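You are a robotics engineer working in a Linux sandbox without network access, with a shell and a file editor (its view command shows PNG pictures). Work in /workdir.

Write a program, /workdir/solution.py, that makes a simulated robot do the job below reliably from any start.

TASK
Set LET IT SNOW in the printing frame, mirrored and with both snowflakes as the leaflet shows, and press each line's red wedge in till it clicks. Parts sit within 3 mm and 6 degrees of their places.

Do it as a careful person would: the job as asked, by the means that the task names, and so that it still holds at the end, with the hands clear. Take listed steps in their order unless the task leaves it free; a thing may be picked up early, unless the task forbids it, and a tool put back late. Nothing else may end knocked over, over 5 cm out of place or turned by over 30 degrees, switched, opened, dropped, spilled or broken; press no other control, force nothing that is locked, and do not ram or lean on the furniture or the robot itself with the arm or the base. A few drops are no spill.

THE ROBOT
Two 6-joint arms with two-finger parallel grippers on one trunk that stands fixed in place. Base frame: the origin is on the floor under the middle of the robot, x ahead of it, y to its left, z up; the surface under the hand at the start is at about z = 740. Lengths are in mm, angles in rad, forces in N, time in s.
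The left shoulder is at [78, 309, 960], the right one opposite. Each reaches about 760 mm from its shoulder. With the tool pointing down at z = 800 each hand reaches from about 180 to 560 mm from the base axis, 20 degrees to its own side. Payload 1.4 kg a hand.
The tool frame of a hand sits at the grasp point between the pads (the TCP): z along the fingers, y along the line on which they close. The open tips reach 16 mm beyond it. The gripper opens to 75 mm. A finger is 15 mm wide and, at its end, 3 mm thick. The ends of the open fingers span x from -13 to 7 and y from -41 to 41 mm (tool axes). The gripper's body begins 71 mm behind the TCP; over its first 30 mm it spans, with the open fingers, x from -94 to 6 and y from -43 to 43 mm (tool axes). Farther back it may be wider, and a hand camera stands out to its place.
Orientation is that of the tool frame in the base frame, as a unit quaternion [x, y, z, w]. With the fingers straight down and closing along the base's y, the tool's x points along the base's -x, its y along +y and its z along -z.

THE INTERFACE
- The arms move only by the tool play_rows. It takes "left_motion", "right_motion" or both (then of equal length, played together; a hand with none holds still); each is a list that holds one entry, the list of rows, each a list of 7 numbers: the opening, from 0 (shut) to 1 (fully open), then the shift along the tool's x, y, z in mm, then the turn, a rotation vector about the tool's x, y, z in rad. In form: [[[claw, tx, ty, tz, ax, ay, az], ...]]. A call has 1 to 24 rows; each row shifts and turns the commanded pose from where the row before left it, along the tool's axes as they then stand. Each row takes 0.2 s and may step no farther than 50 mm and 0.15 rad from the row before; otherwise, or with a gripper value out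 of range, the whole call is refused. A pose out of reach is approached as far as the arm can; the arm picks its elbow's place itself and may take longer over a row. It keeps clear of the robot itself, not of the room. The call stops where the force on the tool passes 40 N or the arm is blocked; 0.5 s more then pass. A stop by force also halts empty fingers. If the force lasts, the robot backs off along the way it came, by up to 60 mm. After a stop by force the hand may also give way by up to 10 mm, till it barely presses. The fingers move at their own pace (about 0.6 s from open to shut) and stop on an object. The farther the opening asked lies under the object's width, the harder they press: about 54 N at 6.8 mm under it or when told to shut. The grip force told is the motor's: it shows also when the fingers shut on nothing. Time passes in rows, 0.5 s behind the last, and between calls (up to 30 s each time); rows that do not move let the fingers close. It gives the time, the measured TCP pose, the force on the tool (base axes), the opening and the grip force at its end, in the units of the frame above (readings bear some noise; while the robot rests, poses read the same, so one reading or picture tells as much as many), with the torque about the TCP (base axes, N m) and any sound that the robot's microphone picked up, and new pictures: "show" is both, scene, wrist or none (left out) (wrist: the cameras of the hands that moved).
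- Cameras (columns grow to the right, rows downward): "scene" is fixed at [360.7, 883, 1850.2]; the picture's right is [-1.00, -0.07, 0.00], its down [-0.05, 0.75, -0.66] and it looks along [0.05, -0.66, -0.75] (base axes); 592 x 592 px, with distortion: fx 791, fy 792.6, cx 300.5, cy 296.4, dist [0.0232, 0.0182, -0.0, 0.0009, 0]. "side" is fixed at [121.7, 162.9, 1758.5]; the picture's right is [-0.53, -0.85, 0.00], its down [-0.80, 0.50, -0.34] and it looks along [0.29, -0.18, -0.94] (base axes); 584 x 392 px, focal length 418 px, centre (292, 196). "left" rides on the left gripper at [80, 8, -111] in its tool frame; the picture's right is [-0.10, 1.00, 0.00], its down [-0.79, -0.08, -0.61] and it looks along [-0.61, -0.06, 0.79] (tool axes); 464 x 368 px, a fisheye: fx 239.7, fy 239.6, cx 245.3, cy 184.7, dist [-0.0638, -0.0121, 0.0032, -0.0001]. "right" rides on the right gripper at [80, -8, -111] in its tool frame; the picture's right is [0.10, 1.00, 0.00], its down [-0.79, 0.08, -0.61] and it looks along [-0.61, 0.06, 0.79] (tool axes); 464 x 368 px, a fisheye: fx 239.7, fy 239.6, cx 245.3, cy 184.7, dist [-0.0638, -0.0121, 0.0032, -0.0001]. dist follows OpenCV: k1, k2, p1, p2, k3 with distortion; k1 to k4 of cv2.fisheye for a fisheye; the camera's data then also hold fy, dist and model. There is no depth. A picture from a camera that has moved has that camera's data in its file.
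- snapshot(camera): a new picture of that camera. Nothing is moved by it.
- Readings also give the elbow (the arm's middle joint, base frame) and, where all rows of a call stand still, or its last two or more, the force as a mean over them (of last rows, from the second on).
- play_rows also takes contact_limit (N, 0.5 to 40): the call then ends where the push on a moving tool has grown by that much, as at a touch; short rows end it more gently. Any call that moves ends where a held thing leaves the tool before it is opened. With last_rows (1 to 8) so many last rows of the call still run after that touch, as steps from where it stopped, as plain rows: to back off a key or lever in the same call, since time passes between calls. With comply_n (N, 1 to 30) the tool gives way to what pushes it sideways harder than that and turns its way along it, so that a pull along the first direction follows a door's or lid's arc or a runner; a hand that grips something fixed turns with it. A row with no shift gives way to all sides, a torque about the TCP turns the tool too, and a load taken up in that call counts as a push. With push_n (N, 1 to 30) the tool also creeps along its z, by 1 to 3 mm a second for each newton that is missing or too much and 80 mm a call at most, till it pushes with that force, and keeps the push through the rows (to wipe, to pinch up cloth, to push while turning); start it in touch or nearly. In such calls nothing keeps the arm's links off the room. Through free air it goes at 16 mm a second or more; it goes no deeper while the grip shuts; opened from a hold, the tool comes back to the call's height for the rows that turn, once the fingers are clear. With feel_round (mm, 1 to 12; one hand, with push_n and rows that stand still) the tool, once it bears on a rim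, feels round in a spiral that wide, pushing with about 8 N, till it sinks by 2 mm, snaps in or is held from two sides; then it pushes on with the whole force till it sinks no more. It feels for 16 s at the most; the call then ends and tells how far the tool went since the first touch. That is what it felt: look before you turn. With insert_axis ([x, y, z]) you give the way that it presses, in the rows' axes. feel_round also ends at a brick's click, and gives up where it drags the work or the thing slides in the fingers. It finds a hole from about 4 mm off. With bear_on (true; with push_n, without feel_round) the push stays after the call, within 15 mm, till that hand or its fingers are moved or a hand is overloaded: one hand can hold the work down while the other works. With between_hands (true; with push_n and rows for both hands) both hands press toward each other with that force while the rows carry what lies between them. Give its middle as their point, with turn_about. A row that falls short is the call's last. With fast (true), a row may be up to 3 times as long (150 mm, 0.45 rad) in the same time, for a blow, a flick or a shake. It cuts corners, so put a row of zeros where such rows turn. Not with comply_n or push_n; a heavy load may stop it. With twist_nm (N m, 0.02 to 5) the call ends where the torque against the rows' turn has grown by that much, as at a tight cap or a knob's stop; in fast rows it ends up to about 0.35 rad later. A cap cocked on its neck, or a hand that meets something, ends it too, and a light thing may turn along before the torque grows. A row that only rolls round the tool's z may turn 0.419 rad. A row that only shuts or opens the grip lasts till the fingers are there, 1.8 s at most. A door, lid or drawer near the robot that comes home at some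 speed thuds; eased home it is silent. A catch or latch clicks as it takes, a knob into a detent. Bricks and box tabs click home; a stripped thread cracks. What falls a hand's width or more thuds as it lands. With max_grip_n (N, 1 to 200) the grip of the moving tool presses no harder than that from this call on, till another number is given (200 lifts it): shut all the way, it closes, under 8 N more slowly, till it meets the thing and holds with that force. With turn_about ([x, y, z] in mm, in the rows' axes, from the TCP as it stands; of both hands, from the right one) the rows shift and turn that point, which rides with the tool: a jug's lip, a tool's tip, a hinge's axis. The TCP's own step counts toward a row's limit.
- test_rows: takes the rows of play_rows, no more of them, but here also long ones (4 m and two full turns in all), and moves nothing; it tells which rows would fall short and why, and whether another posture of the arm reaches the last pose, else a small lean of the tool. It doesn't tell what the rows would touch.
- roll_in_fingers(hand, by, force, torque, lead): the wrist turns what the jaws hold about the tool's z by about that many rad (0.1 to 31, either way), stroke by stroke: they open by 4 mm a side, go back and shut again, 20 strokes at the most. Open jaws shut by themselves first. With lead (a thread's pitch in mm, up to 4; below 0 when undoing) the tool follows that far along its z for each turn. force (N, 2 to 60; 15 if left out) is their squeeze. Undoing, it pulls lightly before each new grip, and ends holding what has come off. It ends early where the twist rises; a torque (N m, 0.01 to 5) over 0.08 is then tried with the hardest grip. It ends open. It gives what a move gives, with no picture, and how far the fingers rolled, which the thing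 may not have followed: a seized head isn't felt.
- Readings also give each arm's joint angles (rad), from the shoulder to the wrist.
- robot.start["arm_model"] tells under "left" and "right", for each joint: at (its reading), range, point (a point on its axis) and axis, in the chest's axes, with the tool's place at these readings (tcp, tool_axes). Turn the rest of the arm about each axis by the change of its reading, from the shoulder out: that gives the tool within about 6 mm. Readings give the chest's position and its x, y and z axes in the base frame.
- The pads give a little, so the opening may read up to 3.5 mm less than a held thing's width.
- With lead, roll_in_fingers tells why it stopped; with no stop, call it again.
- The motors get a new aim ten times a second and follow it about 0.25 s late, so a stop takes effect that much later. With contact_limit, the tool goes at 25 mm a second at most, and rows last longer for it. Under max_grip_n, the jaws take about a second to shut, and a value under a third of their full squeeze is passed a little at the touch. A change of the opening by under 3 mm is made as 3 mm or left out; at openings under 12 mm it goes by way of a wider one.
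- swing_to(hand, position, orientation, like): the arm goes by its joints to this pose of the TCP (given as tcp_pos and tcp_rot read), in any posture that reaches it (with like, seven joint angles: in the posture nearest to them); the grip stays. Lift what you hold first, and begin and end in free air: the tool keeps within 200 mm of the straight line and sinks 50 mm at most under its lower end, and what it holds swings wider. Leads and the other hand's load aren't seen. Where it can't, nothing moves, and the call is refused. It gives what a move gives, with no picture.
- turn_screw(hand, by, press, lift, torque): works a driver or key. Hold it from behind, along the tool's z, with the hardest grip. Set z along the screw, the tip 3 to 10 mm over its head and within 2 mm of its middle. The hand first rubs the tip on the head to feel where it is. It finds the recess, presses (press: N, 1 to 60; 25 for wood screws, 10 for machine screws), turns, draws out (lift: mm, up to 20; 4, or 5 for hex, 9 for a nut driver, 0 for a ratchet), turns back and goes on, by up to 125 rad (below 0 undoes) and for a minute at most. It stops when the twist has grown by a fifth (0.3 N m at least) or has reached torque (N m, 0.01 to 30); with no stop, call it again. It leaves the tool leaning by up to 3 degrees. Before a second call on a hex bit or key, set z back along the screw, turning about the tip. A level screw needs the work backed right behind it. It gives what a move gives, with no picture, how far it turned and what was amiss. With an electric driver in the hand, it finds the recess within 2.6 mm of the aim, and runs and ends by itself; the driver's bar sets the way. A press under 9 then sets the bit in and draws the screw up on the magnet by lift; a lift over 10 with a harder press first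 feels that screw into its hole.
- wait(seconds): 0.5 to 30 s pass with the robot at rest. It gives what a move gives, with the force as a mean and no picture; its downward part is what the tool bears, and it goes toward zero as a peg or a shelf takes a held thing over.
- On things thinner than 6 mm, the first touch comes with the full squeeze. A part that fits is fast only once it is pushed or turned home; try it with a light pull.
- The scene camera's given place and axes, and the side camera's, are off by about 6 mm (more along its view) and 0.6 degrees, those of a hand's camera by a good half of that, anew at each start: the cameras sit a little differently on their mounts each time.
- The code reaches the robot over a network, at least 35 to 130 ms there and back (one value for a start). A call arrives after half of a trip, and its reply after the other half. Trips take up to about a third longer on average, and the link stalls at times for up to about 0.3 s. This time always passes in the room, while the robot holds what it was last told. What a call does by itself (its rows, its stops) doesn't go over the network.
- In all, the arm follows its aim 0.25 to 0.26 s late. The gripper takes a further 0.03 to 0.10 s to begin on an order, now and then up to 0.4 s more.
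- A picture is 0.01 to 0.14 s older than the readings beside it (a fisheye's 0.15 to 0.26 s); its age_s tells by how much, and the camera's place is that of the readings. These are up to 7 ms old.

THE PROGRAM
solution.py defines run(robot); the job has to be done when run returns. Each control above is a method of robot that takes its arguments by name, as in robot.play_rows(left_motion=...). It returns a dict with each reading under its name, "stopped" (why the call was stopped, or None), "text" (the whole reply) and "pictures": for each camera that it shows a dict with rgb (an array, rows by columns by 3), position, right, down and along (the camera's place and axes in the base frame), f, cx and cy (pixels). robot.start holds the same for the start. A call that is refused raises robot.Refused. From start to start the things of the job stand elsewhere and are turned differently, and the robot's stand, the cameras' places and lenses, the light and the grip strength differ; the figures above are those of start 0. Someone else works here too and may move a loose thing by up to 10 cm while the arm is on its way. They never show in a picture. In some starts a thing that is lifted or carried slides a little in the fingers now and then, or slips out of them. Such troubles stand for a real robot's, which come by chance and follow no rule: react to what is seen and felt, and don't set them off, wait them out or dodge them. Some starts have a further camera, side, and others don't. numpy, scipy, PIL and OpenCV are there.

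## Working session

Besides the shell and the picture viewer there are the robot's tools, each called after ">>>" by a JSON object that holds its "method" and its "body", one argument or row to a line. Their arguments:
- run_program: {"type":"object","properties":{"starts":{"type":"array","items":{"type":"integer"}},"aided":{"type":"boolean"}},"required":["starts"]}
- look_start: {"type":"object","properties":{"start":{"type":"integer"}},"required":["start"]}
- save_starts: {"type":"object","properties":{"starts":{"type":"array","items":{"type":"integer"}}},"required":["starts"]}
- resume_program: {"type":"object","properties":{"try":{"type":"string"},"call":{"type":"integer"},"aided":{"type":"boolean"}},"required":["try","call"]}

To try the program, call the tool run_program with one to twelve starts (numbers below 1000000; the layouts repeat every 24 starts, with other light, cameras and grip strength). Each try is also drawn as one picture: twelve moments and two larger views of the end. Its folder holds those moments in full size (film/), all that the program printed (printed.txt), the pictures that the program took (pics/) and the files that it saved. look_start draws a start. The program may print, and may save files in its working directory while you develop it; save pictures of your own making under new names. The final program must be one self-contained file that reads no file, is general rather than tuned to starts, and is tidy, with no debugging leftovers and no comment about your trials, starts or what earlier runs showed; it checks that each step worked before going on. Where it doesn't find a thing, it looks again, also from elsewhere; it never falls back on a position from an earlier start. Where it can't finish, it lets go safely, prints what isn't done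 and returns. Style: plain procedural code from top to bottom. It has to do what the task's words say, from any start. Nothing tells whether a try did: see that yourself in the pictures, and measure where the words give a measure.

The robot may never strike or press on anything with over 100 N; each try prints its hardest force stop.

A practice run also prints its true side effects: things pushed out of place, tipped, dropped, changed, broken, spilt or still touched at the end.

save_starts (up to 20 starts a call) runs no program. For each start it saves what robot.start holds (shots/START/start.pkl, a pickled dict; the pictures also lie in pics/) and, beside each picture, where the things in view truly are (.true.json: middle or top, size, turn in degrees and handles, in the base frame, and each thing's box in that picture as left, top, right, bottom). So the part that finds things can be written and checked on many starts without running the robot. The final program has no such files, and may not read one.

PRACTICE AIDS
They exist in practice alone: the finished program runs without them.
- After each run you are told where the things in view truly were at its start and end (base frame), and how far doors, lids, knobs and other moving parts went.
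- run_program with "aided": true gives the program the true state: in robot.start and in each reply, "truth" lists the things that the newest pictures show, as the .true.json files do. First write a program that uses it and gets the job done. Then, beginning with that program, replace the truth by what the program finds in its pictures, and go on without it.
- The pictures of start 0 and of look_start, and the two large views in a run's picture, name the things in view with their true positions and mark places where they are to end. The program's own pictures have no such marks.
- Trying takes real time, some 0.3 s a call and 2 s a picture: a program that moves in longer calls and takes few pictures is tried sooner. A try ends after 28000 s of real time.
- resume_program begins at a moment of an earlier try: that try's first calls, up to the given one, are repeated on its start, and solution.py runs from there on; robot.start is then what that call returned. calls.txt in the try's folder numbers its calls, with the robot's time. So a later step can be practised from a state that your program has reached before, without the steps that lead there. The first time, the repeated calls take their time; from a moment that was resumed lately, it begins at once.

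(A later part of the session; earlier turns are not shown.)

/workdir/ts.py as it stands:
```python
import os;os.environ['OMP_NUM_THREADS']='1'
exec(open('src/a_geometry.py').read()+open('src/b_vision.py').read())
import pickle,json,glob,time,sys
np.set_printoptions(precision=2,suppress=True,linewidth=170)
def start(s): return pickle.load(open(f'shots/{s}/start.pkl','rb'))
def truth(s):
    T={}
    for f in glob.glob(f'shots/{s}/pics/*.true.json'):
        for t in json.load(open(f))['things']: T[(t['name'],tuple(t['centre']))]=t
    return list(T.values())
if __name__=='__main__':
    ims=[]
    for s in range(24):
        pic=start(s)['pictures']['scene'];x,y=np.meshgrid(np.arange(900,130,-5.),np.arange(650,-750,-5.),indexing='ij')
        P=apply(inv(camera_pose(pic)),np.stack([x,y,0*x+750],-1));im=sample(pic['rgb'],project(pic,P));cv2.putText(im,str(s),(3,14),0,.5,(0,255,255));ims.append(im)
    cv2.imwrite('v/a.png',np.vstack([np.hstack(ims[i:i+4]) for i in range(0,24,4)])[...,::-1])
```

```bash
cd /workdir && awk -F'[][]' '$2>=160 && $2<=250' runs/017_start25/trace.txt | cut -c1-220; cat ov.py
```

```text
[161] ident [ 486.29 -367.42  744.03] [('T', 0.03, 0.82, -105, (1.0))]
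[161] part T14 0.82 (0.03, (0.4), ([-0.08, -0.99,  0.23, -0.91, -0.38,  0.04]))
[163] part T14 0.82 (0.05, (1.1), ([-0.18, -0.63,  0.04, -0.55, -1.35,  0.32]))
[163] pick off [  1.72  -1.04 -19.31   0.02  -0.11   0.06]
[165] part T14 0.81 (0.05, (0.3), ([-0.26, -0.36,  0.2 , -0.34, -0.5 , -0.12]))
[165] pick off [ 0.17 -0.37  0.09 -0.07  0.14 -0.19]
[166] width 22.8 [0.19 0.   0.09 0.   0.14 0.  ]
[167] --- deliver 0.6 -1
[171] insert T over -2.2 entry -6.4 tilt 19 [ 0.54  0.81  1.28  0.69 -0.08 -0.64]
[171] find frame [(0.88)] ((2.2), ([-0.07,  1.42,  0.88,  0.17,  0.11, -0.09]))
[171] plate frame ((0.88), (1.2), ([-0.09,  1.4 ,  0.91,  0.27,  0.04, -0.07]))
[171] part T14 0.79 (0.03, (1.7), ([ 1.38,  0.12, -1.09,  0.09, -0.66,  0.57]))
[173] plate frame ((0.88), (0.3), ([ 0.45,  0.3 ,  0.62,  0.01, -0.09, -0.  ]))
[176] plate frame ((0.88), (3.4), ([-0.98,  1.8 ,  0.16,  0.07,  0.01,  0.21]))
[176] part T14 0.71 (0.13, (2.4), ([ 0.96,  0.08, -0.78, -0.01, -1.02,  0.73]))
[176] edge [-3.86  1.73 14.6 ] [ 8.29 -0.14 -0.36] F [-1.06  0.49 -1.4 ]
[178] plate frame ((0.87), (1.1), ([ 0.2 , -0.63, -0.11, -0.06,  0.02, -0.08]))
[178] part T14 0.72 (0.11, (2.3), ([ 0.85, -0.04, -0.7 ,  0.09, -0.97,  0.73]))
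[178] edge [-6.21  4.98 14.63] [ 8.31 -0.1   0.09] F [-0.05  0.61  0.2 ]
[179] edge [-8.65  4.31  8.49] [7.85 0.41 0.15] F [ 1.75 -1.86  3.3 ]
[181] plate frame ((0.8), (0.7), ([-0.07, -0.08, -0.02, -0.12, -0.04,  0.15]))
[181] edge [-9.35 -0.12  0.86] [ 0.01  0.72 -0.24] F [-0.59  1.35  3.3 ]
[182] edge [ 1.46 -0.75  3.65] [ 0.06 -0.27 -0.15] F [ 2.35 -0.7   0.3 ]
[186] plate frame ((0.86), (0.4), ([ 0.28,  0.16,  0.3 ,  0.06, -0.01, -0.12]))
[186] part T14 0.72 (0.07, (0.3), ([-0.41, -0.2 , -0.02,  0.06,  0.01, -0.02]))
[186] ===== pick _ _5 left 2.9
[192] ident [508.74  78.73 744.53] [('_', 0.03, 0.72, 93, (1.0)), ('_', 0.03, 0.72, 93, (1.0))]
[192] part _5 0.73 (0.03, (1.2), ([-1.43,  0.8 , -1.3 , -0.11,  1.41, -0.47]))
[194] part _5 0.63 (0.04, (1.0), ([-0.58, -0.53,  0.05, -0.24,  1.82,  0.13]))
[194] pick off [  1.13  -0.35 -20.24   0.15  -0.11   0.04]
[196] part _5 0.51 (0.18, (2.7), ([-3.5 , -0.13, -1.51,  0.59,  0.79,  0.06]))
[196] pick off [ 1.41  0.37 -0.58  0.03 -0.04 -0.1 ]
[197] width 22.8 [-1.41  0.   -0.58  0.    0.04  0.  ]
[198] --- deliver 1.2 1
[201] insert _ over -3.6 entry -6.4 tilt 27 [-0.68  0.79  1.36  0.53  0.15  0.59]
[201] find frame [(0.85)] ((0.8), ([ 0.13,  0.75, -0.87, -0.08,  0.21,  0.15]))
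[201] plate frame ((0.85), (0.6), ([ 0.11,  0.75, -0.83, -0.05,  0.18,  0.17]))
[201] part _5 0.58 (0.05, (11.7), ([-6.22, -1.06,  3.72, -0.38,  4.32, -0.27]))
[201] SLID [-6.22 -1.06  3.72 -0.38  4.32 -0.27]
[201] RETRY
[206] find frame [(0.8), (0.8)] ((18.2), ([-4.34, -1.37,  0.55, -0.35,  0.05,  0.1 ]))
[206] plate frame ((0.8), (8.1), ([-4.39, -1.4 ,  0.48, -0.22,  0.44, -0.04]))
[206] part E3 0.77 (0.11, (8.9), ([ 5.77, -0.28,  0.55, -1.63,  0.3 ,  0.2 ]))
[206] part T14 0.76 (0.03, (7.1), ([ 5.58, -0.15,  0.5 , -0.52, -1.28, -0.18]))
[206] part L15 0.83 (0.03, (10.3), ([ 6.63,  0.18,  0.54, -1.5 ,  1.  , -0.34]))
[206] --- deliver 2.0 -1
[209] insert _ over -9.1 entry -0.8 tilt 23 [-0.74  1.03  0.86  1.    0.34  0.59]
[209] find frame [(0.8), (0.8)] ((2.4), ([ 2.17, -0.6 ,  1.18, -0.08, -0.16, -0.06]))
[209] plate frame ((0.8), (1.5), ([ 2.17, -0.57,  1.2 , -0.15, -0.24, -0.03]))
[209] part _5 0.65 (0.08, (15.9), ([ -3.14,   0.65,  -4.44,  -0.02, -19.8 ,  -0.2 ]))
[209] SLID [ -3.14   0.65  -4.44  -0.02 -19.8   -0.2 ]
[209] RETRY
[214] find frame [(0.81)] ((29.1), ([-4.54,  0.45, -1.45, -0.12, -0.03,  0.2 ]))
[214] plate frame ((0.8), (6.0), ([-4.8 ,  0.41, -1.56,  0.07,  0.6 , -0.03]))
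[214] part E3 0.75 (0.09, (3.0), ([ 0.39, -0.34,  0.45, -0.84,  0.37,  0.36]))
[214] part T14 0.73 (0.04, (3.5), ([-0.18, -0.07,  0.5 , -0.2 , -1.37,  0.07]))
[214] part L15 0.83 (0.04, (2.4), ([-0.15,  0.13,  0.36, -1.11,  0.31, -0.4 ]))
[214] --- deliver 2.6 1
[217] insert _ over -13.2 entry -1.0 tilt 42 [-0.75  0.65  1.72  0.08  0.34  0.6 ]
[217] find frame [(0.84)] ((1.3), ([ 1.45,  0.58,  0.31, -0.08,  0.01,  0.3 ]))
[217] plate frame ((0.84), (1.1), ([ 1.45,  0.58,  0.3 , -0.11, -0.01,  0.29]))
[217] part _5 0.68 (0.08, (22.6), ([10.07,  0.49, -2.05,  0.27, 17.54,  0.67]))
[217] SLID [10.07  0.49 -2.05  0.27 17.54  0.67]
[217] RETRY
[222] find frame [(0.8), (0.85)] ((1.9), ([ 1.9 , -0.86,  0.09, -0.23, -0.21,  0.  ]))
[222] plate frame ((0.85), (1.5), ([ 1.86, -0.83,  0.19, -0.19, -0.24,  0.02]))
[222] part E3 0.58 (0.19, (5.1), ([-5.64, -0.36,  0.13, -0.47,  0.46, -0.47]))
[222] part T14 0.71 (0.07, (5.0), ([-5.48, -0.2 ,  0.35, -0.36, -0.16, -0.66]))
[222] part L15 0.83 (0.04, (3.9), ([-5.42,  0.04, -0.17, -0.5 ,  0.2 ,  0.39]))
[222] --- deliver 2.5 1
[225] insert _ over -2.8 entry -6.5 tilt 25 [-0.67  0.82  1.3   0.59  0.12  0.58]
[225] find frame [(0.84)] ((0.9), ([ 0.62, -0.81,  1.38, -0.09, -0.05, -0.02]))
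[225] plate frame ((0.84), (0.4), ([ 0.64, -0.8 ,  1.36, -0.15, -0.1 , -0.  ]))
[225] part _5 0.6 (0.04, (10.0), ([-7.19, -0.83,  2.76, -0.28,  0.47, -0.22]))
[225] SLID [-7.19 -0.83  2.76 -0.28  0.47 -0.22]
[225] RETRY
[230] find frame [(0.84)] ((4.5), ([ 1.76,  1.08, -1.97, -0.15, -0.04,  0.23]))
[230] plate frame ((0.84), (2.9), ([ 1.66,  1.13, -1.8 , -0.03, -0.02,  0.23]))
[230] part E3 0.69 (0.09, (2.9), ([-0.18, -0.43,  0.34, -0.4 ,  0.83, -0.38]))
[230] part T14 0.74 (0.04, (3.8), ([-0.24, -0.12,  0.66, -0.41, -0.46, -0.8 ]))
[230] part L15 0.83 (0.04, (1.6), ([-0.59,  0.07,  0.21, -1.05,  0.05,  0.42]))
[230] --- deliver 2.8 -1
[233] insert _ over -9.6 entry -6.7 tilt 24 [-0.75  0.97  1.    0.9   0.35  0.59]
[233] find frame [(0.79), (0.79)] ((1.6), ([-0.07, -1.07,  1.33, -0.01,  0.02, -0.23]))
[233] plate frame ((0.79), (0.9), ([-0.06, -1.05,  1.33, -0.06, -0.04, -0.21]))
[233] part _5 0.64 (0.06, (6.0), ([-1.7 ,  0.2 , -1.89,  0.86, -8.35,  0.17]))
[235] plate frame ((0.76), (0.7), ([-0.23, -0.52,  0.63,  0.02, -0.04, -0.02]))
[238] plate frame ((0.74), (0.4), ([ 0.14,  0.29,  0.2 , -0.  , -0.  ,  0.08]))
[238] part _5 0.53 (0.21, (6.6), ([ 2.5 ,  0.53, -6.15,  0.36, -1.7 ,  0.22]))
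[238] edge [-6.71  4.29 14.06] [ 8.16 -0.47 -0.02] F [ 1.94  0.44 -0.8 ]
[239] edge [-7.79  5.22 10.62] [ 8.13  0.18 -0.02] F [1.31 1.29 3.1 ]
[239] RETRY
[244] find frame [(0.79), (0.79)] ((32.0), ([-3.84,  0.43, -1.14, -0.13, -0.1 ,  0.18]))
[244] plate frame ((0.78), (5.3), ([-4.15,  0.37, -1.3 ,  0.05,  0.52, -0.05]))
[244] part E3 0.76 (0.1, (8.7), ([ 5.6 , -0.31,  0.58, -1.59, -0.15, -0.  ]))
[244] part T14 0.76 (0.04, (6.9), ([ 5.77, -0.19,  0.52, -0.65, -0.47, -0.8 ]))
[244] part L15 0.82 (0.03, (5.8), ([ 6.41,  0.08,  0.21, -0.57,  0.07,  0.77]))
[244] --- deliver 4.0 1
[247] insert _ over -9.6 entry -1.0 tilt 24 [-0.67  0.83  1.29  0.59  0.12  0.59]
[247] find frame [(0.84)] ((2.8), ([ 2.63, -0.68,  1.68, -0.14, -0.28,  0.04]))
[247] plate frame ((0.84), (1.9), ([ 2.62, -0.64,  1.72, -0.2 , -0.37,  0.08]))
[247] part _5 0.62 (0.06, (10.7), ([ 5.95,  0.94, -3.66,  0.62, -2.21,  0.28]))
[247] SLID [ 5.95  0.94 -3.66  0.62 -2.21  0.28]
[247] RETRY
from ts import *
# ov.py run zoom cols ids : overlays of the last plate fit and the part fits made at these call numbers
run,z,cols=sys.argv[1],float(sys.argv[2]),int(sys.argv[3]);a=sys.argv[4:];box=(20,0,464,260)
if a[0]=='near': box=(150,60,340,220);a=a[1:]
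C=pickle.load(open(f'runs/{run}/log.pkl','rb'))[2];ims=[]
for n in map(int,a):
    cs=[c for c in C if c['n']==n];pic=cs[0]['pic'];im=pic['rgb'][box[1]:box[3],box[0]:box[2]].astype(float)
    im=cv2.resize((255*np.clip(im/np.percentile(im,99),0,1)**.75).astype(np.uint8),None,fx=z,fy=z,interpolation=cv2.INTER_CUBIC)
    def dots(T,P,col):
        for p in (project(pic,apply(T,P))-box[:2]+.5)*z-.5: cv2.circle(im,tuple(int(round(v)) for v in p),0,col,-1)
    for c in [c for c in cs if c['what']=='plate'][-1:]:
        if c['fit']: dots(c['fit'][0],plate_edges(c['kind'])[0],(0,255,0))
    for c in cs:
        if c['what']!='plate':
            P=along_lines([rectangle(0,WIDTH[c['kind']]/2,12,0)],1.5)[0];dots(c['guess'],P,(255,0,255))
            if c['fit']: dots(c['fit'][0],P,(0,255,255))
    cv2.putText(im,str(n),(3,16),0,.55,(255,255,0),1);ims.append(im)
ims+=[ims[0]*0]*(-len(ims)%cols)
cv2.imwrite('v/a.png',np.vstack([np.hstack(ims[i:i+cols]) for i in range(0,len(ims),cols)])[...,::-1])
```

```bash
cd /workdir && python ov.py 017_start25 3 3 near 194 196 201 209 217 225
```

```text
(no output)
```

View /workdir/v/a.png

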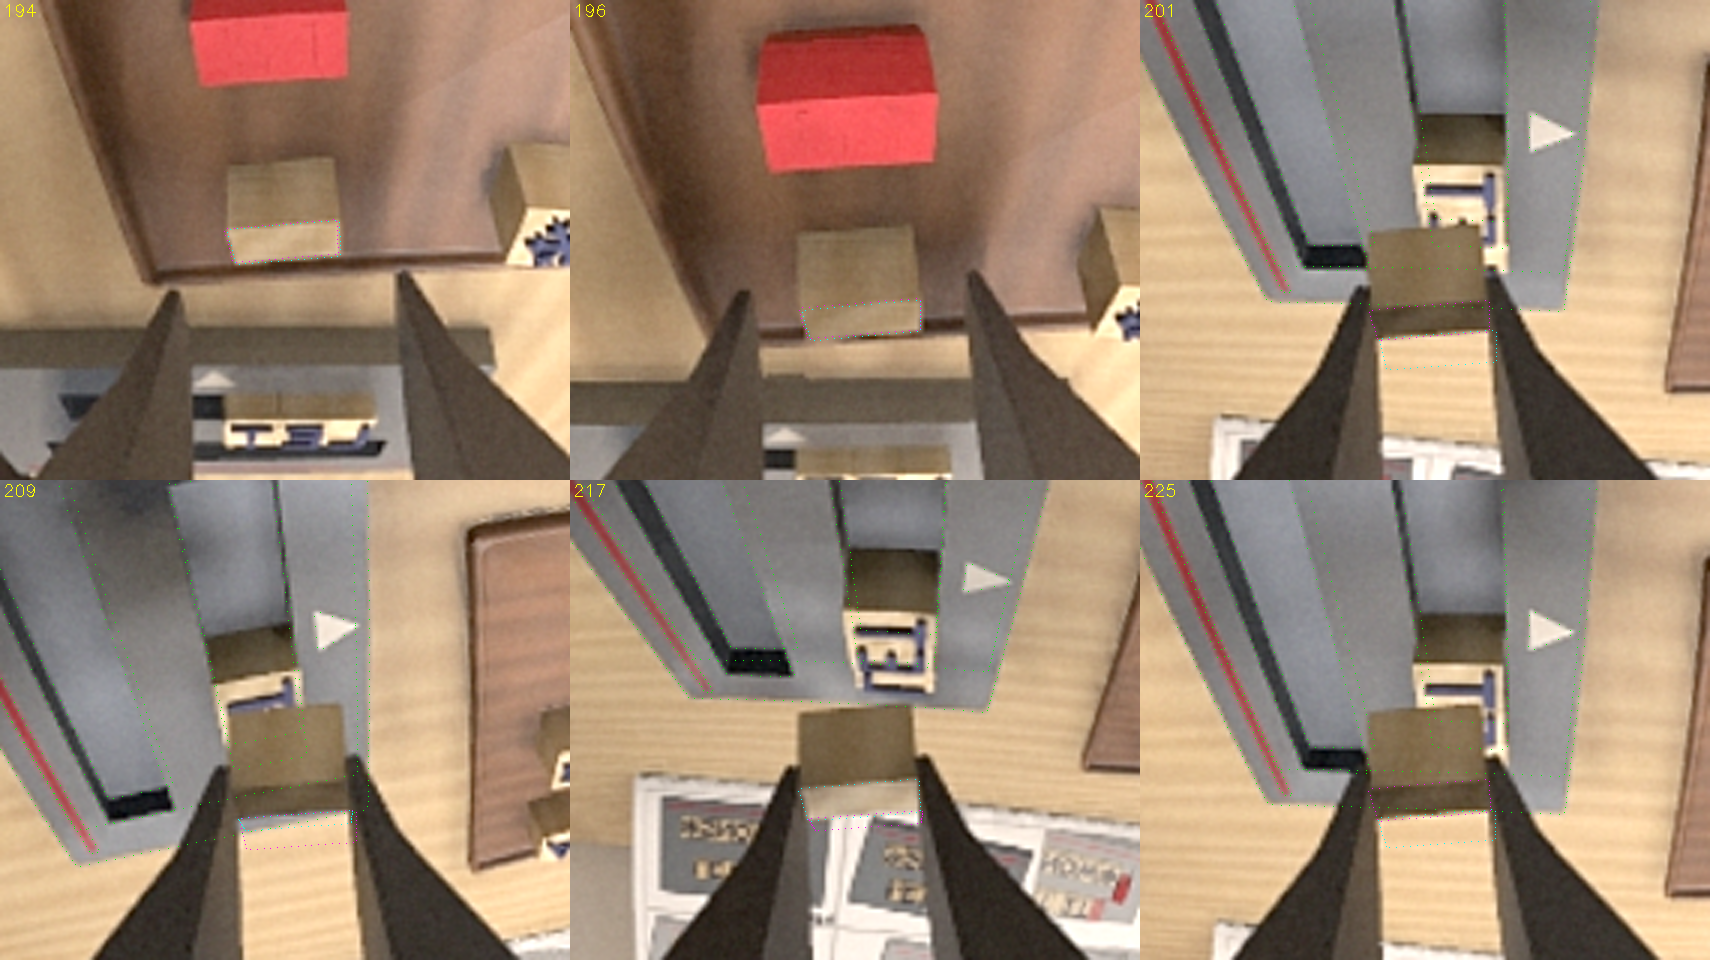

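```bash
cd /workdir && cat held.py ts.py; for s in 30 35 40; do echo == $s; grep -nE "SLID|RETRY|STOP|REPLY" runs/017_start$s/trace.txt | cut -c1-200; done; awk -F'[][]' '$2>=55 && $2<=85' runs/017_start30/trace.txt | cut -c1-200; echo; awk -F'[][]' '$2>=435 && $2<=480' runs/017_start35/trace.txt | cut -c1-200
```

```text
from ts import *
for run in sys.argv[1:]:
  C=pickle.load(open(f'runs/{run}/log.pkl','rb'))[2]
  for c in C:
    if c['what']=='held' and c['fit']:
        T,info,res=c['fit'];g=c['mount']@c['guess'];d=between(c['guess'],T);d=np.r_[g[:3,:3]@d[:3],g[:3,:3]@d[3:]]
        print(f"{c['n']}{c['kind']} r{res:.2f} across {d[0]*.79+d[2]*.61:.1f} along {-d[0]*.61+d[2]*.79:.1f} p {d[4]/DEG:.1f}",end=' | ')
    elif c['what']=='held': print(c['n'],c['kind'],'none',end=' | ')
import os;os.environ['OMP_NUM_THREADS']='1'
exec(open('src/a_geometry.py').read()+open('src/b_vision.py').read())
import pickle,json,glob,time,sys
np.set_printoptions(precision=2,suppress=True,linewidth=170)
def start(s): return pickle.load(open(f'shots/{s}/start.pkl','rb'))
def truth(s):
    T={}
    for f in glob.glob(f'shots/{s}/pics/*.true.json'):
        for t in json.load(open(f))['things']: T[(t['name'],tuple(t['centre']))]=t
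    return list(T.values())
if __name__=='__main__':
    ims=[]
    for s in range(24):
        pic=start(s)['pictures']['scene'];x,y=np.meshgrid(np.arange(900,130,-5.),np.arange(650,-750,-5.),indexing='ij')
        P=apply(inv(camera_pose(pic)),np.stack([x,y,0*x+750],-1));im=sample(pic['rgb'],project(pic,P));cv2.putText(im,str(s),(3,14),0,.5,(0,255,255));ims.append(im)
    cv2.imwrite('v/a.png',np.vstack([np.hstack(ims[i:i+4]) for i in range(0,24,4)])[...,::-1])
== 30
142:[68] SLID [-0.99 -0.25 -2.2   0.2  -1.68  1.79]
143:[68] RETRY
297:[245] REPLY None ['heard: snap']
471:[444] REPLY None ['heard: snap']
== 35
305:[253] REPLY None ["right hand would fall short: row 3, 4, 5 (row 3: the arm would meet the robot's body; short by 14.0 mm and 0.07 rad; no clear posture reaches the last pose from here; it does wi
350:[305] REPLY None ['heard: snap']
476:[452] RETRY
491:[464] SLID [ 0.45  0.06 -3.94 -0.09 -0.76 -0.77]
492:[464] RETRY
558:[533] REPLY None ['heard: snap']
== 40
320:[294] REPLY None ['heard: snap']
492:[504] RETRY
514:[521] REPLY stopped in row 6 (right hand): the arm was blocked; the commanded pose is now the measured one ['heard: snap']
[59] ident [ 464.08 -193.66  746.08] [('L', 0.02, 0.84, -103, (1.0)), ('E', 0.22, 0.67, 167, (1.0)), ('I', 0.22, 0.66, 172, (1.0)), ('E', 0.23, 0.67, 169, (1.0)), ('I', 0.24, 0.67, 174, (1.0)), ('T', 
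[59] part L6 0.84 (0.02, (0.7), ([-0.81, -0.91,  0.27, -0.2 ,  1.28,  0.13]))
[61] part L6 0.82 (0.04, (0.9), ([-1.11,  0.87,  0.55, -0.12, -0.47,  0.07]))
[61] pick off [  0.35  -2.29 -19.5   -0.32  -0.03   0.03]
[63] part L6 0.81 (0.04, (1.9), ([-0.13,  0.28, -0.16, -0.14, -1.21, -0.6 ]))
[63] pick off [ 0.73 -2.17  0.5  -0.44 -0.11 -0.11]
[64] width 23.1 [-0.72  0.    0.51  0.    0.11  0.  ]
[65] --- deliver 0.0 1
[68] insert L over -9 entry -6.0 tilt 0 [ 0.58  0.67  1.55  0.87  0.13 -0.41]
[68] find frame [(0.9)] ((2.7), ([ 0.82,  0.83, -0.7 , -0.24, -0.02, -0.15]))
[68] plate frame ((0.9), (0.8), ([ 0.87,  0.81, -0.65, -0.09, -0.15, -0.12]))
[68] part L6 0.9 (0.02, (14.0), ([-0.99, -0.25, -2.2 ,  0.2 , -1.68,  1.79]))
[68] SLID [-0.99 -0.25 -2.2   0.2  -1.68  1.79]
[68] RETRY
[73] find frame [(0.88)] ((0.7), ([-0.58, -0.42,  0.51, -0.12, -0.03, -0.08]))
[73] plate frame ((0.88), (0.3), ([-0.56, -0.43,  0.48, -0.16,  0.03, -0.09]))
[73] --- deliver 0.2 -1
[76] insert L over -9 entry -6.0 tilt 2 [ 0.68  0.74  1.41  1.04 -0.13 -0.55]
[76] find frame [(0.85)] ((3.8), ([ 1.78, -0.43,  0.12, -0.1 , -0.02,  0.36]))
[76] plate frame ((0.85), (1.9), ([ 1.78, -0.46,  0.07,  0.04, -0.13,  0.36]))
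[76] part L6 0.91 (0.01, (1.6), ([ 0.88,  0.11,  0.99, -0.05,  0.82,  0.56]))
[78] plate frame ((0.78), (1.1), ([-0.28,  0.3 ,  0.75, -0.07,  0.1 , -0.12]))
[81] plate frame ((0.8), (3.5), ([ 0.14, -1.46,  0.5 , -0.1 ,  0.15,  0.14]))
[81] part L6 0.87 (0.02, (1.4), ([1.33, 0.09, 1.5 , 0.08, 0.68, 0.47]))
[81] edge [-6.11  5.2  13.98] [ 8.04  0.1  -0.08] F [ 0.81 -1.18  0.4 ]
[82] edge [-5.89  4.78  6.55] [ 8.16 -0.09 -0.07] F [ 2.99 -1.41  1.6 ]
[84] plate frame ((0.79), (3.3), ([ 0.98, -1.51, -1.45, -0.13, -0.14,  0.02]))
[84] edge [-6.42 -0.2  -1.53] [ 0.41 -0.34  0.33] F [ 1.88 -0.28  4.9 ]
[85] edge [0.87 0.16 3.71] [ 0.04 -0.38  0.21] F [ 3.94 -1.04 -0.5 ]

[435] part W8 0.83 (0.04, (0.2), ([-0.31, -1.23,  0.05, -0.19, -0.33, -0.11]))
[435] ===== pick W W8 right 0.0
[438] ident [ 458.72 -362.29  736.98] [('A', 0.24, 0.67, 3, (1.0)), ('A', 0.25, 0.67, 4, (1.0)), ('*', 0.33, 0.58, 0, (1.0)), ('I', 0.33, 0.56, 0, (1.0)), ('L', 0.34, 0.48, 1, (1.0)), ('N', 0.36, 0.53
[438] part W8 0.83 (0.04, (0.8), ([0.17, 0.2 , 1.04, 0.25, 0.46, 0.55]))
[440] part W8 0.85 (0.04, (0.9), ([ 0.15,  0.66,  0.41, -0.39, -0.57,  0.16]))
[440] pick off [  0.15  -0.43 -19.51  -0.03   0.18   0.12]
[442] part W8 0.84 (0.04, (0.2), ([ 0.34,  0.12, -0.32, -0.16, -0.42,  0.04]))
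[442] pick off [-0.42 -0.2  -0.15  0.02  0.47 -0.06]
[443] width 23.0 [ 0.35 -0.   -0.15 -0.   -0.47  0.  ]
[444] --- deliver 0.0 1
[447] insert W over -6.3 entry -5.7 tilt 0 [ 0.05  0.43  1.92  0.65  0.02 -1.36]
[447] find frame [(0.86)] ((1.5), ([-1.38,  0.94, -0.54,  0.05, -0.01, -0.23]))
[447] plate frame ((0.86), (0.9), ([-1.3 ,  0.91, -0.54,  0.15,  0.03, -0.23]))
[447] part W8 0.84 (0.03, (6.5), ([-0.7 ,  0.04, -0.9 ,  0.08, -0.85, -1.26]))
[449] plate frame ((0.85), (0.2), ([0.35, 0.13, 0.06, 0.03, 0.01, 0.06]))
[451] plate frame ((0.88), (0.3), ([ 0.08, -0.19,  0.19, -0.01, -0.03, -0.03]))
[451] part W8 0.74 (0.05, (3.2), ([ 0.87,  0.14, -2.4 , -0.46,  2.15, -0.58]))
[451] edge [-4.65  5.17 14.32] [ 7.69 -0.08  0.15] F [ 0.86  0.91 -0.5 ]
[452] edge [-6.54  4.67 10.72] [8.12 0.22 0.01] F [-1.11 -2.6   3.4 ]
[452] RETRY
[457] find frame [(0.92)] ((0.8), ([ 0.47,  0.45,  0.06, -0.06, -0.11,  0.03]))
[457] plate frame ((0.92), (0.3), ([ 0.47,  0.44,  0.1 ,  0.02, -0.1 ,  0.03]))
[457] part N7 0.74 (0.12, (3.3), ([-0.3 ,  0.23,  0.1 ,  1.53, -0.66,  0.3 ]))
[457] part *13 0.73 (0.07, (1.6), ([ 0.86, -0.02,  0.43, -0.33,  0.34,  0.26]))
[457] part O15 0.75 (0.06, (2.9), ([ 0.04, -0.34, -0.06, -0.51,  0.9 , -1.06]))
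[457] part S18 0.72 (0.05, (2.9), ([ 0.49, -0.19,  0.31,  0.02,  1.36,  0.43]))
[457] --- deliver 0.1 -1
[460] insert W over -6.3 entry -5.8 tilt 0 [ 0.07  0.65  1.59  1.04 -0.03 -1.38]
[460] find frame [(0.85)] ((3.2), ([ 1.07,  1.33,  0.49, -0.04, -0.06,  0.07]))
[460] plate frame ((0.85), (0.9), ([ 1.01,  1.29,  0.35,  0.17, -0.12,  0.07]))
[460] part W8 0.83 (0.04, (3.5), ([ 0.02, -0.03, -2.96,  0.14, -0.25, -0.78]))
[462] plate frame ((0.89), (0.5), ([ 0.48,  0.39, -0.05,  0.11, -0.02,  0.08]))
[464] plate frame ((0.89), (0.3), ([ 0.16,  0.18, -0.06,  0.08, -0.  ,  0.06]))
[464] part W8 0.77 (0.06, (4.2), ([ 0.45,  0.06, -3.94, -0.09, -0.76, -0.77]))
[464] SLID [ 0.45  0.06 -3.94 -0.09 -0.76 -0.77]
[464] RETRY
[469] find frame [(0.91)] ((1.1), ([-0.21, -0.1 , -0.25, -0.12, -0.08,  0.06]))
[469] plate frame ((0.91), (0.2), ([-0.18, -0.1 , -0.19, -0.03, -0.03,  0.04]))
[469] part N7 0.75 (0.12, (2.3), ([ 0.04,  0.17,  0.16,  1.01, -0.97, -0.13]))
[469] part *13 0.72 (0.06, (1.9), ([ 0.14, -0.12,  0.5 , -0.31,  0.33,  0.32]))
[469] part O15 0.76 (0.05, (1.5), ([-0.14, -0.2 ,  0.01, -0.56,  0.79, -0.54]))
[469] part S18 0.72 (0.05, (4.4), ([-0.04, -0.18,  0.25,  0.08,  1.91, -0.35]))
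[469] --- deliver 1.5 1
[472] insert W over -6.8 entry -5.6 tilt 1 [ 0.05  0.41  1.93  0.65  0.   -1.34]
[472] find frame [(0.87)] ((0.3), ([-0.25,  0.83, -0.51,  0.1 , -0.02, -0.08]))
[472] plate frame ((0.87), (0.2), ([-0.23,  0.82, -0.51,  0.15, -0.02, -0.07]))
[472] part W8 0.83 (0.03, (2.7), ([-0.74,  0.  , -0.97,  0.68,  0.52, -0.41]))
[474] plate frame ((0.84), (0.6), ([ 0.61, -0.03,  0.13, -0.  ,  0.01,  0.09]))
[476] plate frame ((0.86), (0.6), ([ 0.2 , -0.16, -0.22,  0.02, -0.03, -0.04]))
[476] part W8 0.77 (0.04, (0.8), ([-0.46,  0.04, -0.57,  0.38,  0.51, -0.17]))
[476] edge [-6.42  4.8  13.77] [8.02 0.11 0.24] F [ 0.33 -0.71 -0.6 ]
[477] edge [-5.97  2.31  8.73] [7.7  0.2  0.29] F [ 0.32 -2.67  3.  ]
[479] plate frame ((0.88), (0.4), ([-0.42,  0.37, -0.2 ,  0.11,  0.07, -0.02]))
[479] edge [-6.79  0.25  0.88] [ 0.07  0.12 -0.2 ] F [-0.39 -0.31  3.  ]
[480] edge [ 3.23 -0.45  1.49] [-0.2  -0.93 -0.45] F [ 2.09 -1.08 -0.8 ]
```

```bash
cd /workdir && awk -F'[][]' '$2>=485' runs/017_start40/trace.txt | cut -c1-260; python ov.py 017_start25 2 2 206 214 222 230
```

```text
[485] plate frame ((0.94), (0.8), ([-1.25,  0.23,  1.24, -0.01,  0.22, -0.1 ]))
[485] part *6 0.69 (0.03, (2.8), ([ 0.15, -0.19,  0.58,  0.01,  0.55, -0.45]))
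[485] ===== pick # #2 right 7.0
[488] ident [379.66 135.74 746.2 ] [('#', 0.02, 0.65, 106, (1.0)), ('#', 0.02, 0.65, 106, (1.0))]
[488] part #2 0.85 (0.02, (2.2), ([ 0.5 ,  0.22,  2.96, -0.08,  0.95,  0.46]))
[490] part #2 0.82 (0.02, (2.7), ([-1.56,  0.26,  2.08,  0.05,  0.26,  0.14]))
[490] pick off [  1.08  -1.71 -17.46  -0.54  -0.44  -0.03]
[493] part #2 0.8 (0.02, (1.8), ([-0.42,  0.34,  1.36, -0.35, -0.16,  0.15]))
[493] pick off [ 0.47 -0.5   0.18  0.17 -0.38  0.05]
[494] width 23.0 [ 0.45  0.    0.14  0.   -0.38  0.  ]
[495] --- deliver 4.8 1
[499] insert # over -0.5 entry -1.0 tilt 40 [ 0.47  1.11  0.83  0.51 -0.18 -0.44]
[499] find frame [(0.94)] ((0.3), ([-0.19,  0.73, -0.35,  0.09, -0.07,  0.  ]))
[499] plate frame ((0.94), (0.2), ([-0.17,  0.72, -0.35,  0.1 , -0.02, -0.02]))
[499] part #2 0.78 (0.07, (5.1), ([-2.28, -0.06,  0.64, -0.37, -1.14, -0.98]))
[501] plate frame ((0.94), (1.7), ([ 0.53, -1.34, -0.04, -0.01,  0.01,  0.08]))
[503] plate frame ((0.94), (2.1), ([-1.03, -0.  ,  1.03,  0.03,  0.19, -0.05]))
[503] part #2 0.77 (0.1, (2.1), ([-0.88,  0.12,  0.36, -0.6 , -0.86, -0.35]))
[503] edge [-2.01  6.74 17.26] [8.27 0.44 0.23] F [-5.43 -2.24  0.1 ]
[504] plate frame ((0.43), (1.5), ([ 0.04, -0.15,  0.21, -0.02,  0.  , -0.01]))
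[504] RETRY
[509] find frame [(0.89)] ((5.4), ([ 0.32,  1.67, -0.72,  0.23, -0.35,  0.16]))
[509] plate frame ((0.9), (1.3), ([ 0.24,  1.66, -0.69,  0.23, -0.13,  0.07]))
[509] part N3 0.74 (0.04, (0.6), ([-0.24,  0.04,  0.23, -0.27,  0.13, -0.39]))
[509] part W5 0.31 None
[509] part *6 0.18 None
[509] part O12 0.68 (0.04, (2.7), ([ 0.3 , -0.02,  0.54,  0.66, -0.59,  0.16]))
[509] part *13 0.73 (0.04, (8.7), ([ 0.41, -0.6 ,  0.97,  0.33, -0.67,  0.08]))
[509] part S17 0.73 (0.05, (6.1), ([-0.51,  0.18,  0.61, -0.26, -1.84,  0.36]))
[509] --- deliver 4.8 1
[512] insert # over -0.5 entry -1.0 tilt 40 [ 0.47  1.11  0.84  0.52 -0.19 -0.44]
[512] find frame [(0.94)] ((0.7), ([ 0.19, -1.15,  0.36,  0.04,  0.06,  0.02]))
[512] plate frame ((0.94), (0.3), ([ 0.17, -1.1 ,  0.37, -0.05,  0.05,  0.06]))
[512] part #2 0.78 (0.05, (8.8), ([-1.71,  0.08,  0.42, -0.7 , -0.76, -1.27]))
[514] plate frame ((0.94), (0.2), ([ 0.17,  0.15, -0.3 ,  0.11, -0.02,  0.02]))
[516] plate frame ((0.94), (0.8), ([ 0.35, -0.58, -0.01,  0.05, -0.  ,  0.02]))
[516] part #2 0.8 (0.14, (3.2), ([ 0.93,  0.17, -4.72,  0.22,  1.84, -0.25]))
[516] edge [-0.53  4.67 13.36] [ 8.1  -0.08 -0.03] F [ 0.39 -1.   -0.1 ]
[517] edge [0.47 4.11 8.5 ] [ 8.06 -0.18 -0.04] F [-0.  -0.1  1.9]
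[519] plate frame ((0.94), (0.9), ([ 0.71,  0.64, -1.82,  0.13, -0.19, -0.09]))
[519] edge [-0.94 -0.77  2.79] [ 0.45 -0.12 -0.41] F [1.52 1.98 3.6 ]
[520] edge [-0.05  1.16  0.36] [ 0.58 -0.16 -0.16] F [0.5  0.29 7.8 ]
[521] REPLY stopped in row 6 (right hand): the arm was blocked; the commanded pose is now the measured one ['heard: snap']
[521] edge [-2.47  0.58  1.93] [ 0.65  0.39 -0.41] F [-0.71 -0.89  2.5 ]
```

View /workdir/v/a.png

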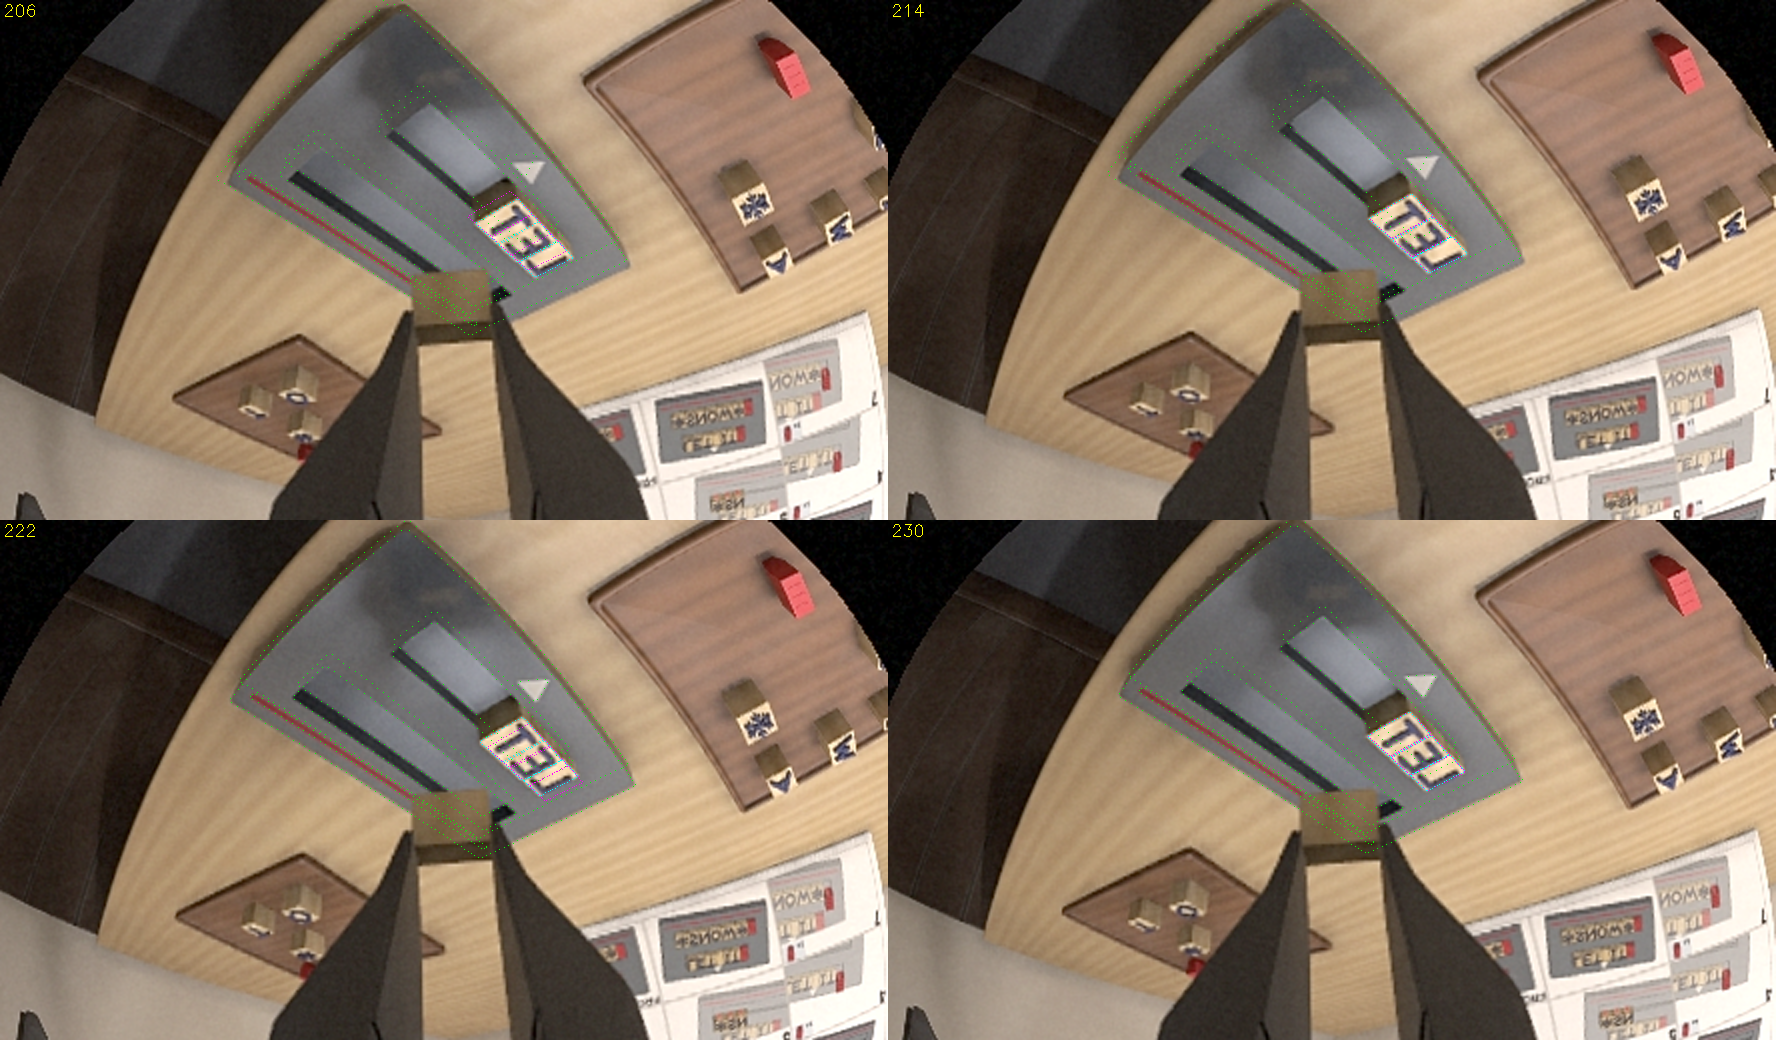

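```bash
cd /workdir && python ov.py 017_start35 3 3 near 447 451 460 464 472 476 && cp v/a.png v/b.png && python ov.py 017_start30 3 3 near 63 68 76 81
```

```text
(no output)
```

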